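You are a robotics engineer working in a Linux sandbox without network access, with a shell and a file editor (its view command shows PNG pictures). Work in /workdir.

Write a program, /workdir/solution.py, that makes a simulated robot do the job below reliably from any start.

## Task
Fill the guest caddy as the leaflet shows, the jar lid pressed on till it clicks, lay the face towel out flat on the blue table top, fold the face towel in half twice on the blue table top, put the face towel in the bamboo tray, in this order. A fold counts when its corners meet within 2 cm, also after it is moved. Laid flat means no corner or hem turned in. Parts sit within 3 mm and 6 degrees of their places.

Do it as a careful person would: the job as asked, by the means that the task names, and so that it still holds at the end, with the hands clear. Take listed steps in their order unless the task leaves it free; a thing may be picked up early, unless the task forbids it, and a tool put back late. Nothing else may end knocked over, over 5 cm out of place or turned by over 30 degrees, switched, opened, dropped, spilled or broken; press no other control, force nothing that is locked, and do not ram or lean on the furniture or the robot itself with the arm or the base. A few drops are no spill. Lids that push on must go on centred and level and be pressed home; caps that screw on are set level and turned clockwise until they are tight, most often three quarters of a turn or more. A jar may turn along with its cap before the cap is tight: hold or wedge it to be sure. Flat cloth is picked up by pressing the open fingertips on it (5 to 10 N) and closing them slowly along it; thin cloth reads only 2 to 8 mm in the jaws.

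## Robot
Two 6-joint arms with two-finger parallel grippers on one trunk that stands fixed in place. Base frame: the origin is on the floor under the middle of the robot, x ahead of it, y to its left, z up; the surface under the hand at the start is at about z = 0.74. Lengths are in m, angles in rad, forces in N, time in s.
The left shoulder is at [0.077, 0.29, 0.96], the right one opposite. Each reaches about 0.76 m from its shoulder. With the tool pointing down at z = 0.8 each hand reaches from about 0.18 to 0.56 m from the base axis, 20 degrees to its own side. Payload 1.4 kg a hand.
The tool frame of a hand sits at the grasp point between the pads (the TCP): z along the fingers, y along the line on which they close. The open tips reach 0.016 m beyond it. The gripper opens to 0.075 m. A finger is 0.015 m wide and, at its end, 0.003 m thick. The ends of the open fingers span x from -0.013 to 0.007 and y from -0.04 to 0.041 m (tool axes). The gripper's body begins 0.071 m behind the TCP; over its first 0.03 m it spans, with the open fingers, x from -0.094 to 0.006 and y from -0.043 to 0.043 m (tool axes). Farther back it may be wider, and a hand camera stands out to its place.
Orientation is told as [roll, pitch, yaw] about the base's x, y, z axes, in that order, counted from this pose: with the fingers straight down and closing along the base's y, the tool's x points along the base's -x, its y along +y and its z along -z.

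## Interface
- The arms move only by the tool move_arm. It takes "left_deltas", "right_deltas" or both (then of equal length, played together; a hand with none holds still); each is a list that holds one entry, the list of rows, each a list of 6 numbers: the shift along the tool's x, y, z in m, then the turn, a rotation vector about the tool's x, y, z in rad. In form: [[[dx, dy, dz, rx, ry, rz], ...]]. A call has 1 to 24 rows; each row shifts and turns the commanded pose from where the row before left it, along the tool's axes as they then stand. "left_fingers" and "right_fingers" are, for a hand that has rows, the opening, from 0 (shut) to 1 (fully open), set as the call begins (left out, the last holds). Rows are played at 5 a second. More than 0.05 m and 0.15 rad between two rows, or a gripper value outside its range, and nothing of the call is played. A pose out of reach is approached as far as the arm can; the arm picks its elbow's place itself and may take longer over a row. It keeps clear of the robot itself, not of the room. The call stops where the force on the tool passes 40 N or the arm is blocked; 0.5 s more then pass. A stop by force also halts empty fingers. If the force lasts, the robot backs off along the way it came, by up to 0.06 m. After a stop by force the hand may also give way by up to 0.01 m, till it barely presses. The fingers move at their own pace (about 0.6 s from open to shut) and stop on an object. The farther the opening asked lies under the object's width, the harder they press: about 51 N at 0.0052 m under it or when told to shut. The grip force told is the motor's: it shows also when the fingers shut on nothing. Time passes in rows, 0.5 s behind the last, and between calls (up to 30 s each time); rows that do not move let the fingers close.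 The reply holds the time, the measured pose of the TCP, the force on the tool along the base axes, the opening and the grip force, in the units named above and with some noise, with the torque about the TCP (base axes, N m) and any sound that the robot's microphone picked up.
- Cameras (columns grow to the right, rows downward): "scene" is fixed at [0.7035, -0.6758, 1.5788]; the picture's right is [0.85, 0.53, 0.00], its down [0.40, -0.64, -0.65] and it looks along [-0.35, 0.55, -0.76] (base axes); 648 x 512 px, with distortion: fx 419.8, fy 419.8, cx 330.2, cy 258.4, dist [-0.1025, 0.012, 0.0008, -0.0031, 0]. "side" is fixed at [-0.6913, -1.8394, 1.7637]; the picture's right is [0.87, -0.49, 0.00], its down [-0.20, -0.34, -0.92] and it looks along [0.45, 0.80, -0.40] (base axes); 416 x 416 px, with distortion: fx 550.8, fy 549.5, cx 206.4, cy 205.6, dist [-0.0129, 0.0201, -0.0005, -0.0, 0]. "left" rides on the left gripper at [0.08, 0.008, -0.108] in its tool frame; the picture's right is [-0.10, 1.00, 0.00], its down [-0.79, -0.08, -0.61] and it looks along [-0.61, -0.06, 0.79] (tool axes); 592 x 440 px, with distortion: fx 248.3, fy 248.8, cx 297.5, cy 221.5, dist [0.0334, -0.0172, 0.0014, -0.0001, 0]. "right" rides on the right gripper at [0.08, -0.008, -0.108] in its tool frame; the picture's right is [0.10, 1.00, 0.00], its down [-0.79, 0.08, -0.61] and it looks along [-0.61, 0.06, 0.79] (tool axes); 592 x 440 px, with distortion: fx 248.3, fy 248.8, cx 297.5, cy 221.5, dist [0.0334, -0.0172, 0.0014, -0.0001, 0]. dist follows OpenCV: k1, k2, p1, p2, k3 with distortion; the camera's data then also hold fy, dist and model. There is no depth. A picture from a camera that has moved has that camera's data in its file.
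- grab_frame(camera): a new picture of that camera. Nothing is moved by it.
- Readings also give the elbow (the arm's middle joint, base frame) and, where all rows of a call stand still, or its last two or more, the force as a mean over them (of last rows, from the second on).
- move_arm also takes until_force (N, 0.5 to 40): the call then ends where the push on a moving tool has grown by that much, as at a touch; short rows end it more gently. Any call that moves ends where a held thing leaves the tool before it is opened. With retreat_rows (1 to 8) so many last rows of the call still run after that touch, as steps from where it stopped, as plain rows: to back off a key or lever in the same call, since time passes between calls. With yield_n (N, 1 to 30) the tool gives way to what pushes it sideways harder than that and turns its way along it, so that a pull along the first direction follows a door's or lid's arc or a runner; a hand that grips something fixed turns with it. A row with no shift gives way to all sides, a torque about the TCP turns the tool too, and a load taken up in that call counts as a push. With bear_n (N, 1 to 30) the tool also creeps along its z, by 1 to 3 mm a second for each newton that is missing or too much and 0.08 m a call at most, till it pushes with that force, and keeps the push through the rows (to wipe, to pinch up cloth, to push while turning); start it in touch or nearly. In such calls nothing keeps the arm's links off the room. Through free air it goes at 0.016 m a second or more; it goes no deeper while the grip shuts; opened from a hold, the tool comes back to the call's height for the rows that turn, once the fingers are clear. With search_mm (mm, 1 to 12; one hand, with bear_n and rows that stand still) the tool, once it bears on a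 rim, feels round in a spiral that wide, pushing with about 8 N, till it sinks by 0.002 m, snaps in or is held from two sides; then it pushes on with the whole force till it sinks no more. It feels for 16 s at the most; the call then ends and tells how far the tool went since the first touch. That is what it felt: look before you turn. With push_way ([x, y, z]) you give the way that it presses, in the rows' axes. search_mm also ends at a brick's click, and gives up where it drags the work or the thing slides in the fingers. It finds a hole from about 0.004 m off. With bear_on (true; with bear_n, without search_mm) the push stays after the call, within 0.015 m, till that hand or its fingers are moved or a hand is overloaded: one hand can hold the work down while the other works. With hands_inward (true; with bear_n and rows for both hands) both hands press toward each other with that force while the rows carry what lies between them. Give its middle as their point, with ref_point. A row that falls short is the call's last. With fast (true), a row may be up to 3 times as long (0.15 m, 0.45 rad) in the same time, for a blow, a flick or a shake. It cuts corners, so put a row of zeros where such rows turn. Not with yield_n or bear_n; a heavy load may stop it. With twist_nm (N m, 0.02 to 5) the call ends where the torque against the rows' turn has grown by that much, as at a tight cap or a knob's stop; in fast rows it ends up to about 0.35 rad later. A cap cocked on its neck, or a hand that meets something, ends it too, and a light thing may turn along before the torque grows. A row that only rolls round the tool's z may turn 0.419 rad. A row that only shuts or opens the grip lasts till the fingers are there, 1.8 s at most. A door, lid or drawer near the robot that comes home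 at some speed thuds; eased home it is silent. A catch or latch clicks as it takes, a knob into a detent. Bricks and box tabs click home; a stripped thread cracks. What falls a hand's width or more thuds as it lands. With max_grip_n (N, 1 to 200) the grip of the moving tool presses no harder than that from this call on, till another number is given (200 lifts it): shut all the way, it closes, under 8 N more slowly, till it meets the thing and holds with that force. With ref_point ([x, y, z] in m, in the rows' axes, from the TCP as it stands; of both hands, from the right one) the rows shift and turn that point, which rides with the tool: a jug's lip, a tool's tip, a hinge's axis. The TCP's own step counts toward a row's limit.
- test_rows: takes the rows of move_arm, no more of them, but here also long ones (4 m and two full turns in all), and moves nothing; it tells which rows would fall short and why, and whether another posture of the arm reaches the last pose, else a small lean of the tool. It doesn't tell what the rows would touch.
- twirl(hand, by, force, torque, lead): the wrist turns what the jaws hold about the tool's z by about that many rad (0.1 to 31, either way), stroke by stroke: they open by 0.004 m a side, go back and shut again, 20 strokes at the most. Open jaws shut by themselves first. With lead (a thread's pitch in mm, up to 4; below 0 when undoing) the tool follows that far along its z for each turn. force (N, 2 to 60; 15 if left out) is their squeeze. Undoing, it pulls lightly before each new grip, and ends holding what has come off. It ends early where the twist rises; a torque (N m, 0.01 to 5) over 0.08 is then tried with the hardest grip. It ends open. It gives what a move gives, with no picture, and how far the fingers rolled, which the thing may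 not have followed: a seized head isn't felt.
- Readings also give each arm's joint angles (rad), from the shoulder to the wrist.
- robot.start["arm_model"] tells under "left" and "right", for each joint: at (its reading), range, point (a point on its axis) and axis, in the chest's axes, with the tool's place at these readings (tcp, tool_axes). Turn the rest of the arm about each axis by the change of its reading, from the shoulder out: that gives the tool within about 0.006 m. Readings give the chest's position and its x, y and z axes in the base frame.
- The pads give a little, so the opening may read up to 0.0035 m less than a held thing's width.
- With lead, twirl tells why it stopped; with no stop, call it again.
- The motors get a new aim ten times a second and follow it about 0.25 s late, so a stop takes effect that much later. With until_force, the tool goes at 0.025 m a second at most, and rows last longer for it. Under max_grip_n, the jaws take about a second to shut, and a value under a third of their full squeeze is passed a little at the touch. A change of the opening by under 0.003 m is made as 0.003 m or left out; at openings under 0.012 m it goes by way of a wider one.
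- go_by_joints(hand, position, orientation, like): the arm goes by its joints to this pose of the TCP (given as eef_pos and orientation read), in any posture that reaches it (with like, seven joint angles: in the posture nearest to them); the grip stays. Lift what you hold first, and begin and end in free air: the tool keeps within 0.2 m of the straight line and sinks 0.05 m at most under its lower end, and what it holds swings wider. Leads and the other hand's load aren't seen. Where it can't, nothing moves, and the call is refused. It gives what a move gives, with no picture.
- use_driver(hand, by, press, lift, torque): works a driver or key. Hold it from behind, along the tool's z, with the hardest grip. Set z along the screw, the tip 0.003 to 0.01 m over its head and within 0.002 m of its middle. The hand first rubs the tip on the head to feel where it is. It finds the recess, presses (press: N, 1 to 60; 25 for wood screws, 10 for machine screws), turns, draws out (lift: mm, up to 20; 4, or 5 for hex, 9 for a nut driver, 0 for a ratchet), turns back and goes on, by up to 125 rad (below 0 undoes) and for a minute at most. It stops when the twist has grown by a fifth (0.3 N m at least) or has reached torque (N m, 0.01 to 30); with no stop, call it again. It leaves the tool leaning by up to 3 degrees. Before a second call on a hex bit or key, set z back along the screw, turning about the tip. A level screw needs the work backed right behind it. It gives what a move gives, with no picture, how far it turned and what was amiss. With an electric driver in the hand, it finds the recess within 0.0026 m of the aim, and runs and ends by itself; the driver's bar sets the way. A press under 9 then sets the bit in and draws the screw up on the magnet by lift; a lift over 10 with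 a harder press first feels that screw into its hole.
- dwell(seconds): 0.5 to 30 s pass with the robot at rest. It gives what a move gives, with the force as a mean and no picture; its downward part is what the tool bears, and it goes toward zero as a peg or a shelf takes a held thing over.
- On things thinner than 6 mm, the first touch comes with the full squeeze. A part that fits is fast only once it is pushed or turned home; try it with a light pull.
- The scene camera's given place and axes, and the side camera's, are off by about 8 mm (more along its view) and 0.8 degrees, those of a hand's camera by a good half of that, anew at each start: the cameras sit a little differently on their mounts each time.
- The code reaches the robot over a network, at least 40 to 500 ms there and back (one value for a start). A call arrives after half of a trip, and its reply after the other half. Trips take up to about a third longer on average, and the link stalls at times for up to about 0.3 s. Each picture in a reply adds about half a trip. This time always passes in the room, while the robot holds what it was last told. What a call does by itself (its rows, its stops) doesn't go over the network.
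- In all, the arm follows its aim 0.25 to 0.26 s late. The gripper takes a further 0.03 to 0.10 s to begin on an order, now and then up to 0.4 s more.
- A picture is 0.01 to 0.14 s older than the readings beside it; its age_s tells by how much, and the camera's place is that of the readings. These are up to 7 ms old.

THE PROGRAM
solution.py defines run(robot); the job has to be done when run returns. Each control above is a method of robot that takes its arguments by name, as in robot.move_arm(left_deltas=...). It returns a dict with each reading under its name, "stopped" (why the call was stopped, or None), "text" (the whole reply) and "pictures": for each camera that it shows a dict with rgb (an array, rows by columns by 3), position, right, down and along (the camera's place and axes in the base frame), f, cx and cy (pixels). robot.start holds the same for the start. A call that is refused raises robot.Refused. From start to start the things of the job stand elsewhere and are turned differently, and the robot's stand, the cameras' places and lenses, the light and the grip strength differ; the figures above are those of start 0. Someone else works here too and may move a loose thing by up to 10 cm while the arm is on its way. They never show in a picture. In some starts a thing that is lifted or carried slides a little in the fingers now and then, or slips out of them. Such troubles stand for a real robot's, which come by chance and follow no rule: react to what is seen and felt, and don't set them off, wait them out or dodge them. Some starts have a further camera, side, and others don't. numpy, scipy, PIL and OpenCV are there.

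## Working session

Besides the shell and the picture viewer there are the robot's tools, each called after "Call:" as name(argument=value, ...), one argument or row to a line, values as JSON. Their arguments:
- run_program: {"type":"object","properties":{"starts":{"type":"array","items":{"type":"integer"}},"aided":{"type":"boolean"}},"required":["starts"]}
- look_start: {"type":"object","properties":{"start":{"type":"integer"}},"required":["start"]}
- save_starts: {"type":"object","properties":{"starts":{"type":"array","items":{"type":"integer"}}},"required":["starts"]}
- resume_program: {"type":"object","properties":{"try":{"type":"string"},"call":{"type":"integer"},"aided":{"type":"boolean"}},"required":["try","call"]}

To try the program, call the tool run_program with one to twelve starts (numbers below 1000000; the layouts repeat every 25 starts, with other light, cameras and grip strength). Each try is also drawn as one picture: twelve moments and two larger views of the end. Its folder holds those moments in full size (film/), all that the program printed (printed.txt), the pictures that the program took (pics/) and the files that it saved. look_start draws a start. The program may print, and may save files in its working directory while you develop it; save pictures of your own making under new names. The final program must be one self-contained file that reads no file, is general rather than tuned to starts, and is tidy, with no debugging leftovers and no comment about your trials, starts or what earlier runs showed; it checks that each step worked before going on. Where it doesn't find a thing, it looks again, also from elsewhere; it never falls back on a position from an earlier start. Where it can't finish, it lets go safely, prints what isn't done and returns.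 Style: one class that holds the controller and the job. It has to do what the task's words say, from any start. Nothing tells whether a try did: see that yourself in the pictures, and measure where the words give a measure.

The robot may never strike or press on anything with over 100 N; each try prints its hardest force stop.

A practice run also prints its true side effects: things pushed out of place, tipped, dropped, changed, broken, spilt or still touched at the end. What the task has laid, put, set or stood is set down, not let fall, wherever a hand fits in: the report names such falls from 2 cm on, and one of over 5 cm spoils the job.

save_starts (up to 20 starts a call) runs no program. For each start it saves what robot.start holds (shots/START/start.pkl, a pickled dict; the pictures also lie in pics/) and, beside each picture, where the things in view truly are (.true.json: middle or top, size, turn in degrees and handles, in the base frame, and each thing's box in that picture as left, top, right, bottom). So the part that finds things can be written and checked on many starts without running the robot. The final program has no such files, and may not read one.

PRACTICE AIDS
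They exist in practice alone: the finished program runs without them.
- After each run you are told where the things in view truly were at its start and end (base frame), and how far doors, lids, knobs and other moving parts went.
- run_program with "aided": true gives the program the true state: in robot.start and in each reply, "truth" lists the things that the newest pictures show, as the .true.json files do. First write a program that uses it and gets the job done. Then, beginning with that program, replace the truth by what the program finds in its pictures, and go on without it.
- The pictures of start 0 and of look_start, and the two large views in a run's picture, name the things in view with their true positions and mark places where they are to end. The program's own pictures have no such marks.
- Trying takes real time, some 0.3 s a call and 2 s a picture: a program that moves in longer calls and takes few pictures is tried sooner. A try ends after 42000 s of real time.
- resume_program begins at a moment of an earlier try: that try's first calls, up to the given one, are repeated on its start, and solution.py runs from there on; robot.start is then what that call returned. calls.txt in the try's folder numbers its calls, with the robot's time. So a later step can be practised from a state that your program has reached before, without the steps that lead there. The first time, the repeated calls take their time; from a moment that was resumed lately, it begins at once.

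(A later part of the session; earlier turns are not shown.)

View /workdir/view/a.png

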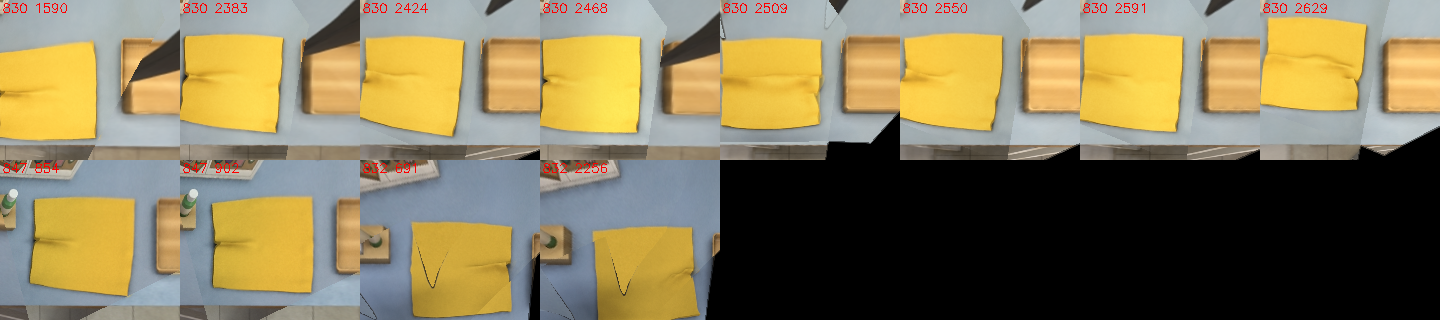

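```bash
cd /workdir; cat dev/ed.py | head -30; python - <<'EOF'
import sys; sys.path.insert(0,'dev')
from ed import edit
edit('src/35_cloth.py',
 ('LOOKS = 150             # how often','LOOKS = 195             # how often'),
 ('MISHAPS = 15 ','LENIENT = 55            # in so many last looks, less and less neatness is asked for\nMISHAPS = 15 '),
 ('ALONG = 0.055 ','FLAP = 0.14             # how far its top layer is to reach from the second fold\nALONG = 0.055 '))
edit('src/50_core.py',
 ("""        self.tried = []   # where the towel was taken and let go since it was last shaken out
""","""        self.tried = []        # where the towel was taken and let go since it was last shaken out
        self.shares = []       # how much of it lay open before each step of spreading it
        self.shortfalls = []   # how far too short each second fold would have come, uncorrected
        self.side_misses = 0   # how often in a row the hands have failed to take its sides
"""))
edit('src/70_towel.py',
 ("def pinch(self, spots, finder=near_corner, tries=3, opening=PINCH):","def pinch(self, spots, finder=near_corner, tries=3, opening=PINCH, force=6.0):"),
 ("self.press_on(poses, opening, 6.0, 0.03)","self.press_on(poses, opening, force, 0.03)"),
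 ("""        share, found = cloth.area / TOWEL ** 2, hems(cloth)
""","""        share, found = cloth.area / TOWEL ** 2, hems(cloth)
        self.shares.append(share)
"""),
 ("np.interp(share, [0.8, 0.93], [2.1, 0.25])","np.interp(share, [0.8, 0.9], [2.1, 0.15])"),
 ("""    # ------------------------------------------------------------------------ folding the towel
""","""    def kink(self):
        \"\"\"How deep a kink in a hem is put up with, once laying and laying has not taken it out.\"\"\"
        in_vain = sum(min(pair) > 0.925 for pair in zip(self.shares, self.shares[1:]))
        return 0.002 * np.clip(in_vain - 2, 0, 4)

    # ------------------------------------------------------------------------ folding the towel
"""),
 ("def side_spot(self, hand, near, far, inward):","def side_spot(self, hand, near, far, inward, deeper):"),
 ("at(middle + inset * inward + 0.002 * away, CLOTH)","at(middle + (inset + deeper) * inward + 0.002 * away, CLOTH)"),
 ("""        crease towards the robot.  Gives the corners where it is to be expected.\"\"\"
        corners, across = corners_of(flat), leftwards(flat)
        spots = {"left": self.side_spot("left", corners[0], corners[3], -across),
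                 "right": self.side_spot("right", corners[1], corners[2], across)}
        self.pinch(spots, square_corner, 1, 0.04)
        if any(self.reading[hand + "_opening"] > 0.0065 for hand in HANDS):
            raise Trouble("the towel is pleated between the fingers")
""","""        crease towards the robot.  After a miss they take it farther in and press harder.  Gives
        the corners where it is to be expected.\"\"\"
        corners, across, bolder = corners_of(flat), leftwards(flat), self.side_misses % 3
        self.side_misses += 1
        spots = {"left": self.side_spot("left", corners[0], corners[3], -across, 0.005 * bolder),
                 "right": self.side_spot("right", corners[1], corners[2], across, 0.005 * bolder)}
        self.pinch(spots, square_corner, 1, 0.04, 6.0 + 1.5 * bolder)
        if any(self.reading[hand + "_opening"] > 0.0065 for hand in HANDS):
            raise Trouble("the towel is pleated between the fingers")
        self.side_misses = 0
"""),
 ("""    def fold_again(self, half):
""","""    def shortfall(self):
        \"\"\"How far too short the second fold tends to come, going by those made so far.\"\"\"
        return sum(self.shortfalls) / (len(self.shortfalls) + 1)

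    def fold_again(self, half):
"""),
 ("""[0.0048, 0.0075], [0.012, 0.029])
""","""[0.0048, 0.0075], [0.012, 0.029])
        short -= self.shortfall()
"""),
 ("""        return norm(top_corner(view, spot.corners[0], lie.level + 0.009) - spot.corners[0].xy)
""","""        gap = top_corner(view, spot.corners[0], lie.level + 0.009) - spot.corners[0].xy
        if lie is QUARTER and norm(gap) > lie.gap[0]:
            flap = (quarter[3] - quarter[2] - gap) @ unit(quarter[3] - quarter[2])
            self.shortfalls.append(np.clip(self.shortfall() + 2 * (FLAP - flap), -0.01, 0.022))
        return norm(gap)
"""),
 ("0.0002 * max(look - 0.65 * LOOKS, 0)","0.0002 * max(look + LENIENT - LOOKS, 0)"),
 ("""                points, corners = cloth.points[::20], neat_corners(cloth, lie, slack)
                tries += 1
""","""                corners = neat_corners(cloth, lie, max(slack, self.kink() * (lie is FLAT)))
                points, tries = cloth.points[::20], tries + 1
"""))
EOF
diff -r dev/src_088 src | grep -c '^>' ; sed -n 1,40p dev/t_flip.py; grep -n "def full_job" -A22 dev/*.py | head -40
```

```text
def edit(p,*pairs):
    p='/workdir/'+p; s=open(p).read()
    for pr in pairs:
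        if len(pr)==2:
            assert s.count(pr[0])>=1,(p,pr[0]); s=s.replace(*pr)
        else:
            a=s.index(pr[0]); b=s.index(pr[1],a+1) if pr[1] else len(s); s=s[:a]+pr[2]+s[b:]
    open(p,'w').write(s)
39
from t_plan import *
def ta(yaw,pitch,roll): return yawed(yaw) @ rot([roll, 0.0, 0.0]) @ rot([0.0, -pitch, 0.0]) @ DOWN
def full_job(s):
    J,T=true_job(s)
    for n in SEATS: J.things[n]=J.seat(n)
    if 'tray' not in J.things: J.things['tray']=Record(p=J.things['caddy'].p+[-.075,-.66,0],axes=np.eye(3))
    return J
def ok(J,xy,z,yaw,pitch,roll,o=.04,hand='right',but=()):
    pose=tip_at(xy,z,ta(yaw,pitch,roll))
    if hand_points(*pose,o)[:len(HAND_BODY),2].min()<.748: return 'T'
    if not J.reaches(hand,pose,raised(pose,.04),opening=o): return 'r'
    if gaps(hand_points(*pose,o),J.solids(*but)).min()<.005: return 's'
    return '.'
if __name__=='__main__':
  for s in [1,2,3,5,7,12,14,18,19,21,22]:
    J=full_job(s); sq=J.towel_place(); a=heading(sq[3]-sq[0]); ax=yawed(a)[:2,:2]
    print(s,'front %.3f'%J.table_front,'near',sq[0],sq[1],'yaw %.1f'%a)
    for turn in (0,.3):
      R=yawed(a+turn)[:2,:2]; mid=(sq[0]+sq[1])/2+ax[:,0]*(.075+.147*np.sin(turn)); out=[]
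      for off in (.02,):
        L,Rr=mid+R@[off,.147],mid+R@[off,-.147]
        for p in (0,.15,.3,.45,.6):
            out.append('%.2f %s%s%s%s'%(p,ok(J,L,.745,a+turn,p,-.25),ok(J,L,.745,a+turn,p,-.45),ok(J,mid+R@[off,0],.84,a+turn,p,.2),ok(J,Rr,.755,a+turn,p,.8)))
      t=J.things['tray'].p
      print('   turn',turn,' | '.join(out),' tray',[ok(J,t[:2]+[.02,-.065],.765,0,p,.6,.02,but=['tray']) for p in (0,.2,.4)])
dev/t_flip.py:3:def full_job(s):
dev/t_flip.py-4-    J,T=true_job(s)
dev/t_flip.py-5-    for n in SEATS: J.things[n]=J.seat(n)
dev/t_flip.py-6-    if 'tray' not in J.things: J.things['tray']=Record(p=J.things['caddy'].p+[-.075,-.66,0],axes=np.eye(3))
dev/t_flip.py-7-    return J
dev/t_flip.py-8-def ok(J,xy,z,yaw,pitch,roll,o=.04,hand='right',but=()):
dev/t_flip.py-9-    pose=tip_at(xy,z,ta(yaw,pitch,roll))
dev/t_flip.py-10-    if hand_points(*pose,o)[:len(HAND_BODY),2].min()<.748: return 'T'
dev/t_flip.py-11-    if not J.reaches(hand,pose,raised(pose,.04),opening=o): return 'r'
dev/t_flip.py-12-    if gaps(hand_points(*pose,o),J.solids(*but)).min()<.005: return 's'
dev/t_flip.py-13-    return '.'
dev/t_flip.py-14-if __name__=='__main__':
dev/t_flip.py-15-  for s in [1,2,3,5,7,12,14,18,19,21,22]:
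dev/t_flip.py-16-    J=full_job(s); sq=J.towel_place(); a=heading(sq[3]-sq[0]); ax=yawed(a)[:2,:2]
dev/t_flip.py-17-    print(s,'front %.3f'%J.table_front,'near',sq[0],sq[1],'yaw %.1f'%a)
dev/t_flip.py-18-    for turn in (0,.3):
dev/t_flip.py-19-      R=yawed(a+turn)[:2,:2]; mid=(sq[0]+sq[1])/2+ax[:,0]*(.075+.147*np.sin(turn)); out=[]
dev/t_flip.py-20-      for off in (.02,):
dev/t_flip.py-21-        L,Rr=mid+R@[off,.147],mid+R@[off,-.147]
dev/t_flip.py-22-        for p in (0,.15,.3,.45,.6):
dev/t_flip.py-23-            out.append('%.2f %s%s%s%s'%(p,ok(J,L,.745,a+turn,p,-.25),ok(J,L,.745,a+turn,p,-.45),ok(J,mid+R@[off,0],.84,a+turn,p,.2),ok(J,Rr,.755,a+turn,p,.8)))
dev/t_flip.py-24-      t=J.things['tray'].p
dev/t_flip.py-25-      print('   turn',turn,' | '.join(out),' tray',[ok(J,t[:2]+[.02,-.065],.765,0,p,.6,.02,but=['tray']) for p in (0,.2,.4)])
```

```bash
cd /workdir/dev; cat > t_gap.py <<'EOF'
from t_dry import *
print(SHAPES['tray'].size)
for s in (1,5,7,19,22,17):
  for sf in (0,.01,.02):
    J=full_job(s); dry(J); sq=J.towel_place(); J.step=0; J.shortfalls=[2*sf]
    half=J.fold_once(sq,sq); J.park('left','right'); pl=J.play; G=[]
    def play(aims,fingers=None,**o):
        for q in aims.get('right',[]):
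            p,ax=forward(J.arms['right'],np.array(q))[:2]; tray=solid_of('tray',J.things['tray'])
            G.append((gaps(hand_points(p,ax,J.reading['right_opening']),[tray]).min(),*(p+ax@TIP)))
        return pl(aims,fingers,**o)
    J.play=play; J.notes=[]; J.fold_again(half); g=min(G)
    print(s,sf,'gap %.0f at'%(g[0]*1e3),np.array(g[1:])*1e3,' '.join(J.notes),'goal',half[2]*1e3,'rim',round(J.things['tray'].p[1]+SHAPES['tray'].size[1],3))
EOF
python t_gap.py 2>&1 | tail -20; cat ../src/57_plan.py | sed -n 1,50p
```

```text
[0.1  0.1  0.02]
1 0 gap -2 at [ 408.46 -357.51  771.18] r p0.15 r p0.15 [0.75] goal [ 463.5 -320. ] rim -0.365
1 0.01 gap -5 at [ 408.46 -359.5   768.27] r p0.15 r p0.15 [0.75] goal [ 463.5 -320. ] rim -0.365
1 0.02 gap -7 at [ 408.46 -361.49  765.36] r p0.15 r p0.15 [0.75] goal [ 463.5 -320. ] rim -0.365
5 0 gap -0 at [ 491.83 -261.45  774.1 ] r p0.45 r p0.45 [0.75] goal [ 537.4  -206.49] rim -0.265
5 0.01 gap -3 at [ 492.21 -263.41  771.19] r p0.45 r p0.45 [0.75] goal [ 537.4  -206.49] rim -0.265
5 0.02 gap -6 at [ 492.58 -265.37  768.27] r p0.45 r p0.45 [0.75] goal [ 537.4  -206.49] rim -0.265
7 0 gap 2 at [ 408.47 -405.5   774.09] r p0.0 r p0.0 [0.75] r13:0.1 goal [ 463.5 -360. ] rim -0.415
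7 0.01 gap -1 at [ 408.47 -407.49  771.18] r p0.0 r p0.0 [0.75] r13:0.2 goal [ 463.5 -360. ] rim -0.415
7 0.02 gap -4 at [ 408.46 -409.48  768.27] r p0.0 r p0.0 [0.75] r13:0.2 goal [ 463.5 -360. ] rim -0.415
19 0 gap 2 at [ 429.96 -405.49  774.09] r p0.0 r p0.0 [0.75] r13:0.2 goal [ 485. -360.] rim -0.415
19 0.01 gap -1 at [ 429.95 -407.48  771.18] r p0.0 r p0.0 [0.75] r13:0.2 goal [ 485. -360.] rim -0.415
19 0.02 gap -4 at [ 429.95 -409.47  768.27] r p0.0 r p0.0 [0.75] r13:0.2 goal [ 485. -360.] rim -0.415
22 0 gap -2 at [ 429.99 -357.5   771.18] r p0.15 r p0.15 [0.75] goal [ 485. -320.] rim -0.365
22 0.01 gap -5 at [ 429.99 -359.49  768.27] r p0.15 r p0.15 [0.75] goal [ 485. -320.] rim -0.365
22 0.02 gap -7 at [ 429.99 -361.49  765.36] r p0.15 r p0.15 [0.75] goal [ 485. -320.] rim -0.365
17 0 gap -1 at [ 429.07 -306.33  771.18] r p0.3 r p0.3 [0.75] goal [ 481.64 -265.47] rim -0.315
17 0.01 gap -4 at [ 429.2  -308.32  768.27] r p0.3 r p0.3 [0.75] goal [ 481.64 -265.47] rim -0.315
17 0.02 gap -6 at [ 429.3  -310.31  765.37] r p0.3 r p0.3 [0.65] goal [ 481.64 -265.47] rim -0.315

    # ------------------------------------------------------------------------ choosing poses

    def solids(self, *but):
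        return [solid_of(name, thing) for name, thing in self.things.items()
                if name not in but and name not in self.held] + [self.leaflet] * bool(self.leaflet)

    def reaches(self, hand, *poses, opening=OPENING):
        """Whether the arm takes these poses with something to spare."""
        arm = self.true_arm(hand)
        for p, axes in poses:
            if norm(p - 0.22 * axes[:, 2] - arm.points[1]) > 0.56:
                return False
            q, miss = reach(arm, p, axes, 0.08)
            if (miss > 5e-4 or body_gap(self.arms[hand], q, opening) < 0.0
                    or inverse(arm, p + 0.012 * unit(p - arm.points[1]), axes, q, 0.08)[1] > 5e-4):
                return False
        return True

    def room(self, hand, pose, opening, rise, solids):
        """The gap that a hand keeps on its way down to a pose; -1 where it cannot get there."""
        poses = [raised(pose, height) for height in {0.0, rise / 2, rise}]
        least = min(gaps(hand_points(*pose, opening), solids).min() for pose in poses)
        return least if least > 0 and self.reaches(hand, *poses, opening=opening) else -1.0

    def apart(self, poses, opening=OPENING):
        return arms_gap(self.arms, {hand: reach(self.true_arm(hand), *poses[hand])[0]
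                                    for hand in HANDS}, opening)

    def bearing(self, hand, p):
        return heading(at(p, 0.0) - self.arms[hand].points[0])

    def lifted(self, hand, pose, level):
        """The pose raised to a level, and drawn in or out as far as the arm needs for that."""
        p, axes = pose
        inward = unit(at(self.arms[hand].points[0] - p, 0.0))
        for pull in sorted(np.arange(-0.08, 0.2, 0.02), key=abs):
            high = at(p, max(p[2], level)) + pull * inward, axes
            if self.reaches(hand, high):
                return high
        return pose

    def leeway(self, paths, opening):
        """By how much moving hands keep farther from things than they should; below 0 if not."""
        routes = self.routes(paths, 0.02)
        arms = {hand: self.true_arm(hand) for hand in HANDS}
        angles, solids, table = {hand: self.angles(hand) for hand in HANDS}, self.solids(), []
        solids += [self.heap] * bool(self.heap) + [TOP] * bool(self.held)
        for stage in zip(*routes.values()):
            angles.update(zip(routes, stage))
```

```bash
cd /workdir; python - <<'EOF'
import sys; sys.path.insert(0,'dev')
from ed import edit
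edit('src/70_towel.py',
 ("""        ahead = yawed(np.clip(2.5 * (rim + 0.34), 0.0, 0.3))[:2, 0]
        corner = [max(square[:2, 0].min(), STAND.half[0] + 0.15) + TOWEL * ahead[1],
                  max(rim + 0.045 - 0.075 * ahead[1], -0.36)]
""","""        ahead = yawed(np.clip(2.5 * (rim + 0.34), 0.0, 0.3))[:2, 0]
        corner = [max(square[:2, 0].min(), STAND.half[0] + 0.15) + TOWEL * ahead[1],
                  max(rim + max(0.04 + self.shortfall(), 0.045) - 0.075 * ahead[1], -0.36)]
"""))
EOF
cd dev; sed -i 's/for s in (1,5,7,19,22,17)/for s in map(int,sys.argv[1:])/; s/for sf in (0,.01,.02)/for sf in (0,.018)/' t_gap.py; export OMP_NUM_THREADS=1 OPENBLAS_NUM_THREADS=1; (python t_gap.py 0 1 2 3 4 5 7 > /tmp/a.txt 2>&1 &); python t_gap.py 8 9 11 14 17 19 21 22 2>&1 | cut -c1-110; cut -c1-110 /tmp/a.txt
```

```text
[0.1  0.1  0.02]
8 0 gap -2 at [ 408.47 -357.49  771.18] r p0.15 r p0.15 [0.75] goal [ 463.5 -320. ] rim -0.365
8 0.018 gap -2 at [ 408.46 -362.49  771.18] r p0.15 r p0.15 [0.75] goal [ 463.5 -307. ] rim -0.365
9 0 gap -0 at [ 470.34 -261.46  774.09] r p0.45 r p0.45 [0.75] goal [ 515.9  -206.49] rim -0.265
9 0.018 gap -3 at [ 472.19 -258.29  771.18] r p0.45 r p0.45 [0.75] goal [ 515.9  -193.49] rim -0.265
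11 0 gap -1 at [ 429.06 -306.33  771.19] r p0.3 r p0.3 [0.75] goal [ 481.64 -265.47] rim -0.315
11 0.018 gap -3 at [ 430.18 -311.31  771.18] r p0.3 r p0.3 [0.75] goal [ 481.64 -252.47] rim -0.315
14 0 gap 2 at [ 408.46 -405.5   774.09] r p0.0 r p0.0 [0.75] r13:0.1 goal [ 463.5 -360. ] rim -0.415
14 0.018 gap -1 at [ 408.45 -412.49  771.18] r p0.0 r p0.0 [0.75] r13:0.2 goal [ 463.5 -357. ] rim -0.415
17 0 gap -1 at [ 429.07 -306.33  771.18] r p0.3 r p0.3 [0.75] goal [ 481.64 -265.47] rim -0.315
17 0.018 gap -3 at [ 430.2  -311.3   771.18] r p0.3 r p0.3 [0.75] goal [ 481.64 -252.47] rim -0.315
19 0 gap 2 at [ 429.96 -405.49  774.09] r p0.0 r p0.0 [0.75] r13:0.2 goal [ 485. -360.] rim -0.415
19 0.018 gap -1 at [ 429.95 -412.48  771.18] r p0.0 r p0.0 [0.75] r13:0.2 goal [ 485. -357.] rim -0.415
21 0 gap -0 at [ 504.97 -208.32  774.1 ] r p0.45 r p0.45 [0.75] goal [ 544.09 -148.57] rim -0.215
21 0.018 gap -1 at [ 507.94 -204.85  771.2 ] r p0.6 r p0.6 [0.65] goal [ 544.09 -135.57] rim -0.215
22 0 gap -2 at [ 429.99 -357.5   771.18] r p0.15 r p0.15 [0.75] goal [ 485. -320.] rim -0.365
22 0.018 gap -2 at [ 429.98 -362.5   771.18] r p0.15 r p0.15 [0.75] goal [ 485. -307.] rim -0.365
[0.1  0.1  0.02]
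0 0 gap -1 at [ 429.08 -306.33  771.18] r p0.3 r p0.3 [0.75] goal [ 481.64 -265.47] rim -0.315
0 0.018 gap -3 at [ 430.2  -311.3   771.18] r p0.3 r p0.3 [0.75] goal [ 481.64 -252.47] rim -0.315
1 0 gap -2 at [ 408.46 -357.51  771.18] r p0.15 r p0.15 [0.75] goal [ 463.5 -320. ] rim -0.365
1 0.018 gap -2 at [ 408.48 -362.5   771.18] r p0.15 r p0.15 [0.75] goal [ 463.5 -307. ] rim -0.365
2 0 gap -0 at [ 470.34 -261.45  774.1 ] r p0.45 r p0.45 [0.75] goal [ 515.9  -206.49] rim -0.265
2 0.018 gap -3 at [ 472.2  -258.27  771.18] r p0.45 r p0.45 [0.75] goal [ 515.9  -193.49] rim -0.265
3 0 gap 13 at [ 487.97 -153.37  760.01] r p0.45 r p0.45 [0.85] goal [ 544.09 -148.57] rim -0.215
3 0.018 gap 4 at [ 493.32 -157.56  760.  ] r p0.6 r p0.6 [0.75] goal [ 544.09 -135.57] rim -0.215
4 0 gap -0 at [ 504.97 -208.32  774.1 ] r p0.45 r p0.45 [0.75] goal [ 544.09 -148.57] rim -0.215
4 0.018 gap -1 at [ 507.93 -204.85  771.2 ] r p0.6 r p0.6 [0.65] goal [ 544.09 -135.57] rim -0.215
5 0 gap -0 at [ 491.83 -261.45  774.1 ] r p0.45 r p0.45 [0.75] goal [ 537.4  -206.49] rim -0.265
5 0.018 gap -3 at [ 493.69 -258.28  771.19] r p0.45 r p0.45 [0.75] goal [ 537.4  -193.49] rim -0.265
7 0 gap 2 at [ 408.47 -405.5   774.09] r p0.0 r p0.0 [0.75] r13:0.1 goal [ 463.5 -360. ] rim -0.415
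7 0.018 gap -1 at [ 408.46 -412.49  771.18] r p0.0 r p0.0 [0.75] r13:0.2 goal [ 463.5 -357. ] rim -0.415
```

```bash
cd /workdir/dev; cat > t_pol.py <<'EOF'
from t_dry import *
import pickle,inspect,textwrap
s=int(sys.argv[1]); O=pickle.load(open(f'/tmp/rf_088_start{s}.pkl','rb'))
J=full_job(s%25); dry(J); J.step=0; sq=J.towel_place(); print(sq[:2])
src=textwrap.dedent(inspect.getsource(GuestCaddyJob.spread_out)); G=GuestCaddyJob.scoop.__globals__
def variant(a):
    ns={}; exec(src.replace('[0.8, 0.9], [2.1, 0.15]',a),G,ns); return ns['spread_out']
V={'old':variant('[0.8, 0.93], [2.1, 0.25]'),'new':variant('[0.8, 0.9], [2.1, 0.15]')}
out=[]
def lay(plan,square):
    t=np.array([plan[h].take.tip[:2] for h in HANDS]); ah=turned_left(unit(t[1]-t[0])); d=(cur.middle-t.mean(0))@ah
    side=sum(abs(np.sin(plan[h].take.attitude[0]-heading(ah)))<.5 for h in HANDS)
    out.append(('OVER' if d<0 else 'lay')+'%d r%.1f'%(side,heading(ah)))
def tug(c,square,height,*a,**k): out.append('shake' if height>.1 else 'tug'); return 'right'
J.lay=lay; J.tug=tug; J.tip=lambda h:at(sq[1],.75)
for o in O:
    cur=Record(**o['c'])
    if o['why'].startswith('ok'): J.tried=[]; continue
    if o['share']<.3: J.tried=[sq[1]]; continue
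    keep=list(J.tried); out.clear()
    if o['share']>.84: V['new'](J,cur,sq); J.shares.pop(); J.tried=list(keep)
    V['old'](J,cur,sq)
    if o['share']>.84: print(s,o['n'],'%.0f'%(100*o['share']),o['why'].split()[0],'new',out[0],'| old',out[1],'n',len(keep),'kink',J.kink(),flush=True)
EOF
export OMP_NUM_THREADS=1 OPENBLAS_NUM_THREADS=1; (python t_pol.py 830 > /tmp/a.txt 2>&1; python t_pol.py 832 >> /tmp/a.txt 2>&1 ) & python t_pol.py 847 2>&1 | tail -30; python t_pol.py 844 2>&1 | tail -45 | head -24; wait; cat /tmp/a.txt
```

```text
[[ 0.34  0.  ]
 [ 0.34 -0.29]]
847 854 90 S new lay0 r-0.1 | old lay0 r-0.1 n 0 kink 0.0
847 902 89 S new lay0 r-0.1 | old lay0 r-0.1 n 0 kink 0.0
847 1024 92 S new lay1 r0.0 | old OVER2 r0.1 n 9 kink 0.0
847 1339 85 MmS new lay0 r-0.1 | old lay0 r-0.1 n 1 kink 0.0
847 1826 84 S new shake | old shake n 19 kink 0.0
847 1917 93 MS new lay1 r-0.2 | old lay1 r-0.2 n 10 kink 0.0
847 1993 92 MmS new lay1 r-0.0 | old lay1 r-0.0 n 4 kink 0.0
847 2036 90 MS new lay1 r-0.1 | old shake n 10 kink 0.0
847 2062 84 MS new lay0 r-0.2 | old lay0 r-0.2 n 1 kink 0.0
847 2541 92 mS new lay1 r-0.1 | old lay1 r-0.1 n 1 kink 0.0
847 2713 88 MmS new shake | old shake n 12 kink 0.0
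847 2757 88 MmS new OVER1 r-0.0 | old OVER1 r-0.0 n 4 kink 0.0
847 2792 90 MmS new lay1 r0.1 | old shake n 7 kink 0.0
847 3172 90 MS new lay1 r0.1 | old lay1 r0.1 n 7 kink 0.0
847 3377 96 S new lay0 r-0.1 | old lay0 r-0.1 n 7 kink 0.0
847 3568 89 MS new lay1 r0.0 | old OVER2 r-0.0 n 4 kink 0.0
[[ 0.34 -0.05]
 [ 0.34 -0.34]]
844 534 92 MmS new lay0 r0.2 | old lay0 r0.2 n 7 kink 0.0
844 1219 94 M new lay0 r0.2 | old lay0 r0.2 n 7 kink 0.0
844 1242 94 S new lay0 r0.1 | old lay0 r0.1 n 10 kink 0.0
844 1262 95 S new lay0 r0.1 | old lay0 r0.1 n 13 kink 0.0
844 1282 94 S new lay0 r0.1 | old lay0 r0.1 n 16 kink 0.002
844 1658 90 MS new lay0 r0.0 | old lay0 r0.0 n 7 kink 0.002
844 1682 95 MS new lay0 r0.1 | old lay0 r0.1 n 10 kink 0.002
844 1701 95 MS new lay0 r0.1 | old lay0 r0.1 n 13 kink 0.004
844 1720 94 MS new lay0 r0.1 | old lay0 r0.1 n 16 kink 0.006
844 1738 94 MS new lay0 r0.1 | old shake n 19 kink 0.008
844 1842 95 MS new lay0 r0.1 | old lay0 r0.1 n 7 kink 0.008
844 1862 96 MS new lay0 r0.1 | old lay0 r0.1 n 10 kink 0.008
844 1884 95 MS new lay0 r0.1 | old lay0 r0.1 n 13 kink 0.008
844 1903 97 MS new lay0 r0.1 | old lay0 r0.1 n 16 kink 0.008
844 1922 95 MS new lay0 r0.1 | old shake n 19 kink 0.008
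844 1989 90 MS new lay0 r0.1 | old lay0 r0.1 n 7 kink 0.008
844 2012 94 MS new lay0 r0.1 | old lay0 r0.1 n 10 kink 0.008
844 2032 94 MS new shake | old shake n 13 kink 0.008
844 2209 89 S new lay0 r0.1 | old lay0 r0.1 n 4 kink 0.008
844 2228 89 MS new lay0 r0.1 | old shake n 7 kink 0.008
844 2292 92 S new lay0 r0.1 | old lay0 r0.1 n 7 kink 0.008
844 2314 93 S new lay0 r0.0 | old lay0 r0.0 n 10 kink 0.008
[[ 0.34  0.1 ]
 [ 0.34 -0.2 ]]
830 243 97 Mm new lay0 r0.1 | old lay0 r0.1 n 4 kink 0.0
830 1011 94 S new lay1 r0.1 | old OVER2 r0.1 n 7 kink 0.0
830 1162 94 MmS new lay0 r0.1 | old lay0 r0.1 n 4 kink 0.0
830 1590 89 S new lay0 r-0.0 | old lay0 r-0.0 n 0 kink 0.0
830 1781 91 S new OVER1 r-0.0 | old OVER1 r-0.0 n 16 kink 0.0
830 1877 85 MS new OVER2 r0.2 | old OVER2 r0.2 n 7 kink 0.0
830 1923 94 S new OVER2 r-0.0 | old OVER2 r-0.0 n 13 kink 0.0
830 2207 92 MmS new lay0 r0.1 | old lay0 r0.1 n 9 kink 0.0
830 2339 85 S new lay0 r-0.0 | old lay0 r-0.0 n 9 kink 0.0
830 2383 89 S new lay0 r-0.1 | old lay0 r-0.1 n 0 kink 0.0
830 2424 88 S new lay0 r-0.2 | old lay0 r-0.2 n 0 kink 0.0
830 2468 92 MS new lay0 r-0.1 | old lay0 r-0.1 n 0 kink 0.0
830 2509 86 S new lay0 r0.0 | old lay0 r0.0 n 0 kink 0.0
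830 2550 89 MmS new lay0 r-0.1 | old lay0 r-0.1 n 0 kink 0.0
830 2591 90 S new lay0 r-0.1 | old lay0 r-0.1 n 0 kink 0.0
830 2629 87 S new lay0 r-0.1 | old lay0 r-0.1 n 0 kink 0.0
830 2760 88 S new OVER2 r0.0 | old OVER2 r0.0 n 7 kink 0.0
830 2782 95 S new lay1 r-0.0 | old OVER2 r-0.0 n 10 kink 0.0
830 2884 86 S new OVER2 r0.0 | old OVER2 r0.0 n 7 kink 0.0
830 2904 85 S new lay0 r-0.0 | old lay0 r-0.0 n 10 kink 0.0
830 3087 95 S new lay0 r-0.1 | old lay0 r-0.1 n 13 kink 0.0
[[ 0.24 -0.05]
 [ 0.24 -0.35]]
832 191 95 Mm new lay1 r-0.1 | old lay1 r-0.1 n 3 kink 0.0
832 691 91 MS new lay0 r0.1 | old lay0 r0.1 n 0 kink 0.0
832 821 88 MmS new lay1 r0.2 | old lay1 r0.2 n 4 kink 0.0
832 846 95 S new lay1 r0.1 | old lay1 r0.1 n 7 kink 0.0
832 957 96 S new lay0 r0.0 | old lay0 r0.0 n 4 kink 0.0
832 982 95 MmS new lay0 r-0.0 | old lay0 r-0.0 n 7 kink 0.0
832 1668 86 MS new lay0 r0.1 | old lay0 r0.1 n 13 kink 0.0
832 2035 86 MmS new lay1 r0.1 | old shake n 4 kink 0.0
832 2062 96 Mm new lay0 r0.1 | old lay0 r0.1 n 1 kink 0.0
832 2084 97 Mm new lay0 r-0.0 | old lay0 r-0.0 n 4 kink 0.0
832 2206 84 S new lay0 r0.1 | old lay0 r0.1 n 7 kink 0.0
832 2256 93 MS new lay0 r0.1 | old lay0 r0.1 n 0 kink 0.0
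```

```bash
cd /workdir && ls src && cat dev/build.sh && diff -r src dev/src_088 | head -200
```

```text
00_head.py
10_geom.py
20_shapes.py
30_vision.py
35_cloth.py
37_body.py
50_core.py
55_move.py
57_plan.py
60_find.py
65_parts.py
70_towel.py
90_job.py
#!/bin/bash
# usage: build.sh [experiment files...]; with none: the clean solution
cd /workdir
if [ $# -eq 0 ]; then cat src/*.py > solution.py; else cat src/*.py dev/harness.py "$@" > solution.py; fi
python -m py_compile solution.py && wc -l solution.py
diff -r src/35_cloth.py dev/src_088/35_cloth.py
14d13
< FLAP = 0.14             # how far its top layer is to reach from the second fold
16,17c15
< LOOKS = 195             # how often the towel is looked at before the job is given up
< LENIENT = 55            # in so many last looks, less and less neatness is asked for
---
> LOOKS = 150             # how often the towel is looked at before the job is given up
diff -r src/50_core.py dev/src_088/50_core.py
63,66c63
<         self.tried = []        # where the towel was taken and let go since it was last shaken out
<         self.shares = []       # how much of it lay open before each step of spreading it
<         self.shortfalls = []   # how far too short each second fold would have come, uncorrected
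<         self.side_misses = 0   # how often in a row the hands have failed to take its sides
---
>         self.tried = []   # where the towel was taken and let go since it was last shaken out
diff -r src/70_towel.py dev/src_088/70_towel.py
171c171
<     def pinch(self, spots, finder=near_corner, tries=3, opening=PINCH, force=6.0):
---
>     def pinch(self, spots, finder=near_corner, tries=3, opening=PINCH):
177c177
<             self.press_on(poses, opening, force, 0.03)
---
>             self.press_on(poses, opening, 6.0, 0.03)
398d397
<         self.shares.append(share)
400c399
<             hem.doubt += self.times_tried(hem.middle) * np.interp(share, [0.8, 0.9], [2.1, 0.15])
---
>             hem.doubt += self.times_tried(hem.middle) * np.interp(share, [0.8, 0.93], [2.1, 0.25])
419,423d417
<     def kink(self):
<         """How deep a kink in a hem is put up with, once laying and laying has not taken it out."""
<         in_vain = sum(min(pair) > 0.925 for pair in zip(self.shares, self.shares[1:]))
<         return 0.002 * np.clip(in_vain - 2, 0, 4)
< 
432c426
<                   max(rim + max(0.04 + self.shortfall(), 0.045) - 0.075 * ahead[1], -0.36)]
---
>                   max(rim + 0.045 - 0.075 * ahead[1], -0.36)]
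435c429
<     def side_spot(self, hand, near, far, inward, deeper):
---
>     def side_spot(self, hand, near, far, inward):
441c435
<             spot = self.spot(hand, ends, at(middle + (inset + deeper) * inward + 0.002 * away, CLOTH),
---
>             spot = self.spot(hand, ends, at(middle + inset * inward + 0.002 * away, CLOTH),
449,455c443,447
<         crease towards the robot.  After a miss they take it farther in and press harder.  Gives
<         the corners where it is to be expected."""
<         corners, across, bolder = corners_of(flat), leftwards(flat), self.side_misses % 3
<         self.side_misses += 1
<         spots = {"left": self.side_spot("left", corners[0], corners[3], -across, 0.005 * bolder),
<                  "right": self.side_spot("right", corners[1], corners[2], across, 0.005 * bolder)}
<         self.pinch(spots, square_corner, 1, 0.04, 6.0 + 1.5 * bolder)
---
>         crease towards the robot.  Gives the corners where it is to be expected."""
>         corners, across = corners_of(flat), leftwards(flat)
>         spots = {"left": self.side_spot("left", corners[0], corners[3], -across),
>                  "right": self.side_spot("right", corners[1], corners[2], across)}
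>         self.pinch(spots, square_corner, 1, 0.04)
458d449
<         self.side_misses = 0
482,485d472
<     def shortfall(self):
<         """How far too short the second fold tends to come, going by those made so far."""
<         return sum(self.shortfalls) / (len(self.shortfalls) + 1)
< 
494d480
<         short -= self.shortfall()
524,528c510
<         gap = top_corner(view, spot.corners[0], lie.level + 0.009) - spot.corners[0].xy
<         if lie is QUARTER and norm(gap) > lie.gap[0]:
<             flap = (quarter[3] - quarter[2] - gap) @ unit(quarter[3] - quarter[2])
<             self.shortfalls.append(np.clip(self.shortfall() + 2 * (FLAP - flap), -0.01, 0.022))
<         return norm(gap)
---
>         return norm(top_corner(view, spot.corners[0], lie.level + 0.009) - spot.corners[0].xy)
579c561
<             lie, slack = LIES[done], 0.0002 * max(look + LENIENT - LOOKS, 0)
---
>             lie, slack = LIES[done], 0.0002 * max(look - 0.65 * LOOKS, 0)
582,583c564,565
<                 corners = neat_corners(cloth, lie, max(slack, self.kink() * (lie is FLAT)))
<                 points, tries = cloth.points[::20], tries + 1
---
>                 points, corners = cloth.points[::20], neat_corners(cloth, lie, slack)
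>                 tries += 1
```

```bash
cd /workdir && dev/build.sh && python dev/lint.py; cd dev && timeout 400 python t_dry.py 5 22 2>&1 | tail -30
```

```text
2628 solution.py
unused arg edges_at span
unused def __init__
unused field put 2311
5 front 0.305 near [0.34 0.1 ] [ 0.34 -0.2 ]
    fold_once l p0.3 r p0.3 l p0.3 r p0.3 l2:0.1 r3:0.2 [0.70 -0.70] gap 0.087 rows 89 cpu 1.6
    <lambda> r p0.45 r p0.45 [0.75] gap 0.214 rows 77 cpu 1.1
    <lambda> r p0.3 r p0.3 [0.30] gap 0.419 rows 104 cpu 1.3
    <lambda> r p0.0 r p0.0 gap 0.505 rows 11 cpu 0.2
22 front 0.305 near [0.34 0.  ] [ 0.34 -0.29]
    fold_once l p0.3 r p0.3 l p0.3 r p0.3 l2:0.3 r7:0.1 [0.70 -0.60] r9:0.1 gap 0.088 rows 87 cpu 1.6
    <lambda> r p0.15 r p0.15 [0.75] gap 0.312 rows 75 cpu 0.9
    <lambda> r p0.0 r p0.0 r1:0.1 r2:0.3 [0.30] gap 0.477 rows 104 cpu 1.4
    <lambda> r p0.0 r p0.0 gap 0.505 rows 11 cpu 0.2
```

```bash
cd /workdir && sed -n 385,640p src/70_towel.py
```

```text
        return sum(norm(xy - place) < 0.04 for place in self.tried)

    def shake_out(self, cloth, square, avoided, inset=INSET + 0.004):
        """Lets the towel hang from a corner that lies far from a place, and draws it out anew."""
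        corners = cloth_corners(cloth) + [Record(xy=xy, inward=unit(cloth.middle - xy), doubt=3.0)
                                          for xy in cloth.points[::80]]
        corners.sort(key=lambda c: c.doubt + 2 * self.times_tried(c.xy) - 10 * norm(c.xy - avoided))
        self.tried = [self.tip(self.tug(corners, square, 0.36, inset))[:2]]

    def spread_out(self, cloth, square):
        """One step towards a flat towel: lays it out by a hem, draws in a hem that is too far off,
        or shakes it out by the end that trailed, which is a true corner as a rule."""
        share, found = cloth.area / TOWEL ** 2, hems(cloth)
        self.shares.append(share)
        for hem in found:   # what has left the towel far from flat was rather a crease than a hem
            hem.doubt += self.times_tried(hem.middle) * np.interp(share, [0.8, 0.9], [2.1, 0.15])
        found.sort(key=lambda hem: hem.doubt)
        near = [hem for hem in found[:2] if hem.doubt < 2.0
                and unit(hem.ends[1].xy - hem.ends[0].xy) @ unit(square[1] - square[0]) > 0.5]
        plan = self.best_lay(found, square)
        if plan:
            self.tried.append(np.mean([plan[hand].take.corners[0].xy for hand in HANDS], 0))
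            self.lay(plan, square)
            self.tried += 2 * [square[:2].mean(0)]
        elif near:
            self.tried.append(near[0].middle)
            hand, corner = max(zip(HANDS, near[0].ends),
                               key=lambda end: norm(self.arms[end[0]].points[0, :2] - end[1].xy))
            self.tug([corner], square, 0.05, end=hand)
        elif len(self.tried) > 2 and share < 0.56:   # it lies doubled
            self.shake_out(cloth, square, self.tried[-1], DEEP)
        else:
            self.shake_out(cloth, square, self.tried[-1] if self.tried else cloth.middle)

    def kink(self):
        """How deep a kink in a hem is put up with, once laying and laying has not taken it out."""
        in_vain = sum(min(pair) > 0.925 for pair in zip(self.shares, self.shares[1:]))
        return 0.002 * np.clip(in_vain - 2, 0, 4)

    # ------------------------------------------------------------------------ folding the towel

    def crease_place(self, square):
        """The middle of the first crease and the way from there to the hems: close to the tray,
        and turned where the right hand needs that to get round the left end."""
        rim = self.things["tray"].p[1] + SHAPES["tray"].size[1]
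        ahead = yawed(np.clip(2.5 * (rim + 0.34), 0.0, 0.3))[:2, 0]
        corner = [max(square[:2, 0].min(), STAND.half[0] + 0.15) + TOWEL * ahead[1],
                  max(rim + max(0.04 + self.shortfall(), 0.045) - 0.075 * ahead[1], -0.36)]
        return corner + TOWEL / 2 * turned_left(ahead), ahead

    def side_spot(self, hand, near, far, inward, deeper):
        """Where a hand draws up a ridge across the middle of the side between two corners."""
        middle, away = (near.xy + far.xy) / 2, unit(far.xy - near.xy)
        ends = [Record(xy=middle + sign * 0.151 * away, inward=end.inward)
                for sign, end in ((-1, near), (1, far))]
        for inset, twist in SIDE_HOLDS:
            spot = self.spot(hand, ends, at(middle + (inset + deeper) * inward + 0.002 * away, CLOTH),
                             heading(inward) + twist, pitches=(0.3, 0.45, 0.6, 0.7))
            if spot:
                return spot
        raise Trouble("no way to take the towel's side")

    def fold_once(self, flat, square):
        """Both hands lift the towel by the middles of its sides and lay it down doubled, its
        crease towards the robot.  After a miss they take it farther in and press harder.  Gives
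        the corners where it is to be expected."""
        corners, across, bolder = corners_of(flat), leftwards(flat), self.side_misses % 3
        self.side_misses += 1
        spots = {"left": self.side_spot("left", corners[0], corners[3], -across, 0.005 * bolder),
                 "right": self.side_spot("right", corners[1], corners[2], across, 0.005 * bolder)}
        self.pinch(spots, square_corner, 1, 0.04, 6.0 + 1.5 * bolder)
        if any(self.reading[hand + "_opening"] > 0.0065 for hand in HANDS):
            raise Trouble("the towel is pleated between the fingers")
        self.side_misses = 0
        tips = np.array([self.tip(hand)[:2] for hand in HANDS])
        span, skew = norm(tips[0] - tips[1]), unit(flat[2] + flat[3] - flat[0] - flat[1]) @ across
        tips = tips.mean(0) + (tips - tips.mean(0)) @ yawed(skew)[:2, :2].T
        crease, ahead = self.crease_place(square)
        left = turned_left(ahead)

        def along(*stations):
            return {hand: [at(crease + SIDE[hand] * span / 2 * left + far * ahead, TABLE + height)
                           for far, height in stations] for hand in HANDS}

        def leaning(roll):
            return {hand: np.array([heading(ahead) - SIDE[hand] * np.pi / 2, spot.attitude[1],
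                                    SIDE[hand] * roll]) for hand, spot in spots.items()}

        lines = swung(tips, [line[0] for line in along((0.235, 0.0)).values()],
                      (0.0, 0.0, 0.3, 0.65, 1.0))
        self.carry({hand: [*map(at, line, TABLE + np.array([0.06, 0.15, 0.165, 0.165, 0.165]))]
                    for hand, line in zip(HANDS, lines)}, leaning(0.2), 0.015, rest=6)
        self.carry(along((0.225, 0.15), (0.155, 0.118), (0.118, 0.1)), leaning(0.55), 0.012)
        self.carry(along((0.058, 0.045), (0.03, 0.024), (0.005, 0.016)), leaning(0.7), 0.012)
        self.let_slip({hand: -0.025 * ahead + SIDE[hand] * 0.012 * left for hand in HANDS})
        return crease + TOWEL / 2 * np.array([left, -left, ahead - left, ahead + left])

    def shortfall(self):
        """How far too short the second fold tends to come, going by those made so far."""
        return sum(self.shortfalls) / (len(self.shortfalls) + 1)

    def fold_again(self, half):
        """The right hand turns the left half of the doubled towel over onto the right half."""
        hand, left = "right", unit(half[3] - half[2])
        ahead = -turned_left(left)
        attitude, grip = self.scoop(corners_of(half)[3], -left, -ALONG * ahead, 2)
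        goal, start = Record(xy=half[2], inward=unit(left - ahead)), self.tip(hand)
        # Jaws that stand wider hold the edge in a pleat, which runs out as they let go.
        short = np.interp(self.reading[hand + "_opening"], [0.0048, 0.0075], [0.012, 0.029])
        short -= self.shortfall()

        def arc(shares):
            end = at(start[:2] + ((goal.xy - start[:2]) @ left + short) * left, TABLE + 0.02)
            return [start + share * (end - start) + 0.095 * np.sin(np.pi * share) * UP
                    for share in shares]

        def leaning(roll):
            return {hand: np.array([*attitude, roll])}

        put_roll = next((roll for roll in np.arange(0.85, 0.35, -0.1) if self.room(
            hand, tip_at(arc([1.0])[0], tool_axes(*leaning(roll)[hand])), 0.024, 0.0,
            self.solids()) > 0.003), 0.35)
        self.carry({hand: arc(np.linspace(0.05, 0.5, 10))}, leaning(0.25), 0.015)
        goal.xy = square_corner(self.look(hand), goal, HALF.level)
        self.carry({hand: arc(np.linspace(0.55, 1.0, 10))}, leaning(put_roll), 0.012)
        self.settle(hand, tip_at(arc([1.0])[0], tool_axes(*leaning(put_roll)[hand])), 0.002, 2)
        self.let_slip({hand: (grip @ left - 0.004) * left}, 0.024)
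        return goal.xy + TOWEL / 2 * np.array([left - ahead, -ahead, 0 * ahead, left])

    def layer_gap(self, quarter, lie):
        """How far the corner of the folded towel's top layer is from where its outermost layers
        end.  It never gets as far as they do, for it has to go round them at the fold."""
        quarter = np.roll(quarter, 2 - min(lie.free), 0)
        spot = self.spot("right", [corners_of(quarter)[2]], at(quarter.mean(0), lie.level),
                         heading(leftwards(quarter)) - np.pi / 2, but=["tray"])
        if spot is None:
            raise Trouble("no way to look at the towel's corners")
        self.park("left")
        view = self.sight({"right": spot}, partial(square_corner, z=lie.level + 0.002), OPENING)
        gap = top_corner(view, spot.corners[0], lie.level + 0.009) - spot.corners[0].xy
        if lie is QUARTER and norm(gap) > lie.gap[0]:
            flap = (quarter[3] - quarter[2] - gap) @ unit(quarter[3] - quarter[2])
            self.shortfalls.append(np.clip(self.shortfall() + 2 * (FLAP - flap), -0.01, 0.022))
        return norm(gap)

    def put_in_tray(self, quarter):
        """Lifts the folded towel by its four corners, which keeps them together, and draws it out
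        in the tray from the far left to the near right."""
        hand, above = "right", self.things["tray"].p + [-0.07, 0.0, 0.22]
        self.travel({hand: self.lifted(hand, (above, tool_axes(0.0, 0.1)), 0.0)}, OPENING)
        if "tray" not in self.look(hand).landmarks:
            del self.things["tray"]
            self.find(["tray"], [hand])
        tray, corner = self.things["tray"], corners_of(quarter)[2]
        back = yawed(wrap(heading(tray.axes[:, 0]), np.pi / 2) + np.pi / 4)[:2, 0]
        (yaw, pitch), grip = self.scoop(corner, corner.inward, np.zeros(2), 4)
        hanging = DIAGONAL - grip @ corner.inward
        end = tray.p[:2] + (DIAGONAL / 2 - hanging) * back
        self.carry({hand: [self.tip(hand) + at(far * corner.inward, height) for far, height in
                           ((0.02, 0.06), (0.07, hanging + 0.01), (0.09, hanging + 0.07))]},
                   {hand: np.array([yaw, pitch, 0.22])}, 0.015)

        def lead(stations, step, **options):
            if not self.holds_cloth(hand, 4):
                raise Trouble("a layer of the towel has slipped out")
            self.carry({hand: [at(end + share * hanging * back, TABLE + height)
                               for share, height in stations]},
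                       {hand: np.array([heading(back) - np.pi / 2, pitch, 0.3])}, step, **options)

        lead([(1.05, hanging + 0.07)], 0.02, rest=3)
        lead([(1.05, hanging + 0.03), (0.84, 0.92 * hanging), (0.37, 0.48 * hanging), (0.12, 0.035),
              (0.0, 0.027)], 0.012)
        self.let_slip({hand: -0.04 * back}, 0.055)
        return tray.p[:2] + 0.17 * SQUARE

    def in_place(self, cloth, lie, slack):
        """Whether the towel is in the tray when stored, and else wholly on the table."""
        off = self.off_tray(cloth.points)
        if lie is STORED:
            return off.max() < 0.003 + slack
        overhang = (self.table_front or 0.0) - cloth.points[:, 0].min()
        return max(overhang - 0.005, -off.min()) < 4 * slack + 0.01 * (lie is not FLAT)

    def lies_well(self, cloth, corners, lie, slack):
        """Whether the towel is neat and in its place, and where folded twice, its corners meet."""
        return corners is not None and self.in_place(cloth, lie, slack) and (
            not lie.gap or lie.gap[0] < self.layer_gap(corners, lie) < lie.gap[1] + slack)

    def do_towel(self):
        """Looks after each step whether the towel lies as it should.  A step that has left it as it
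        was is tried again; where it has come to lie otherwise, all begins anew."""
        square = self.towel_place()
        points, done, tries, mishaps = square + [0.04, 0.0], 0, 0, 0
        for look in range(LOOKS):
            lie, slack = LIES[done], 0.0002 * max(look + LENIENT - LOOKS, 0)
            try:
                cloth = self.see_towel(points, lie.level)
                corners = neat_corners(cloth, lie, max(slack, self.kink() * (lie is FLAT)))
                points, tries = cloth.points[::20], tries + 1
                if tries < 5 and self.lies_well(cloth, corners, lie, slack):
                    print(f"The towel is {lie.words}.")
                    if lie is STORED:
                        return
                    self.tried = []
                    points = (self.fold_once(corners, square) if lie is FLAT else
                              self.fold_again(corners) if lie is HALF else self.put_in_tray(corners))
                    done, tries, mishaps = done + 1, 0, 0
                    continue
                points = square = self.towel_place()
                done, tries = 0, 0
                if lie is FLAT:
                    self.spread_out(cloth, square)
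                else:   # by the corner at which its layers are free
                    print(f"The towel is not neatly {lie.words}, so it is spread out again.")
                    avoided = cloth.middle + [-0.1 if 2 in lie.free else 0.1, 0.1]
                    self.shake_out(cloth, square, avoided, DEEP)
                mishaps = 0
            except Trouble as trouble:
                print("Towel:", trouble)
                self.put_cloth_down(square)
                mishaps += 1
                if mishaps > MISHAPS:
                    break
        raise Trouble("the towel is not folded and in the tray")
```

Call:
save_starts(
  starts=[825],
)

```text
shots/825: start.pkl, pics/000_scene.true.json, pics/000_right.true.json, pics/000_left.true.json, pics/000_side.true.json
```

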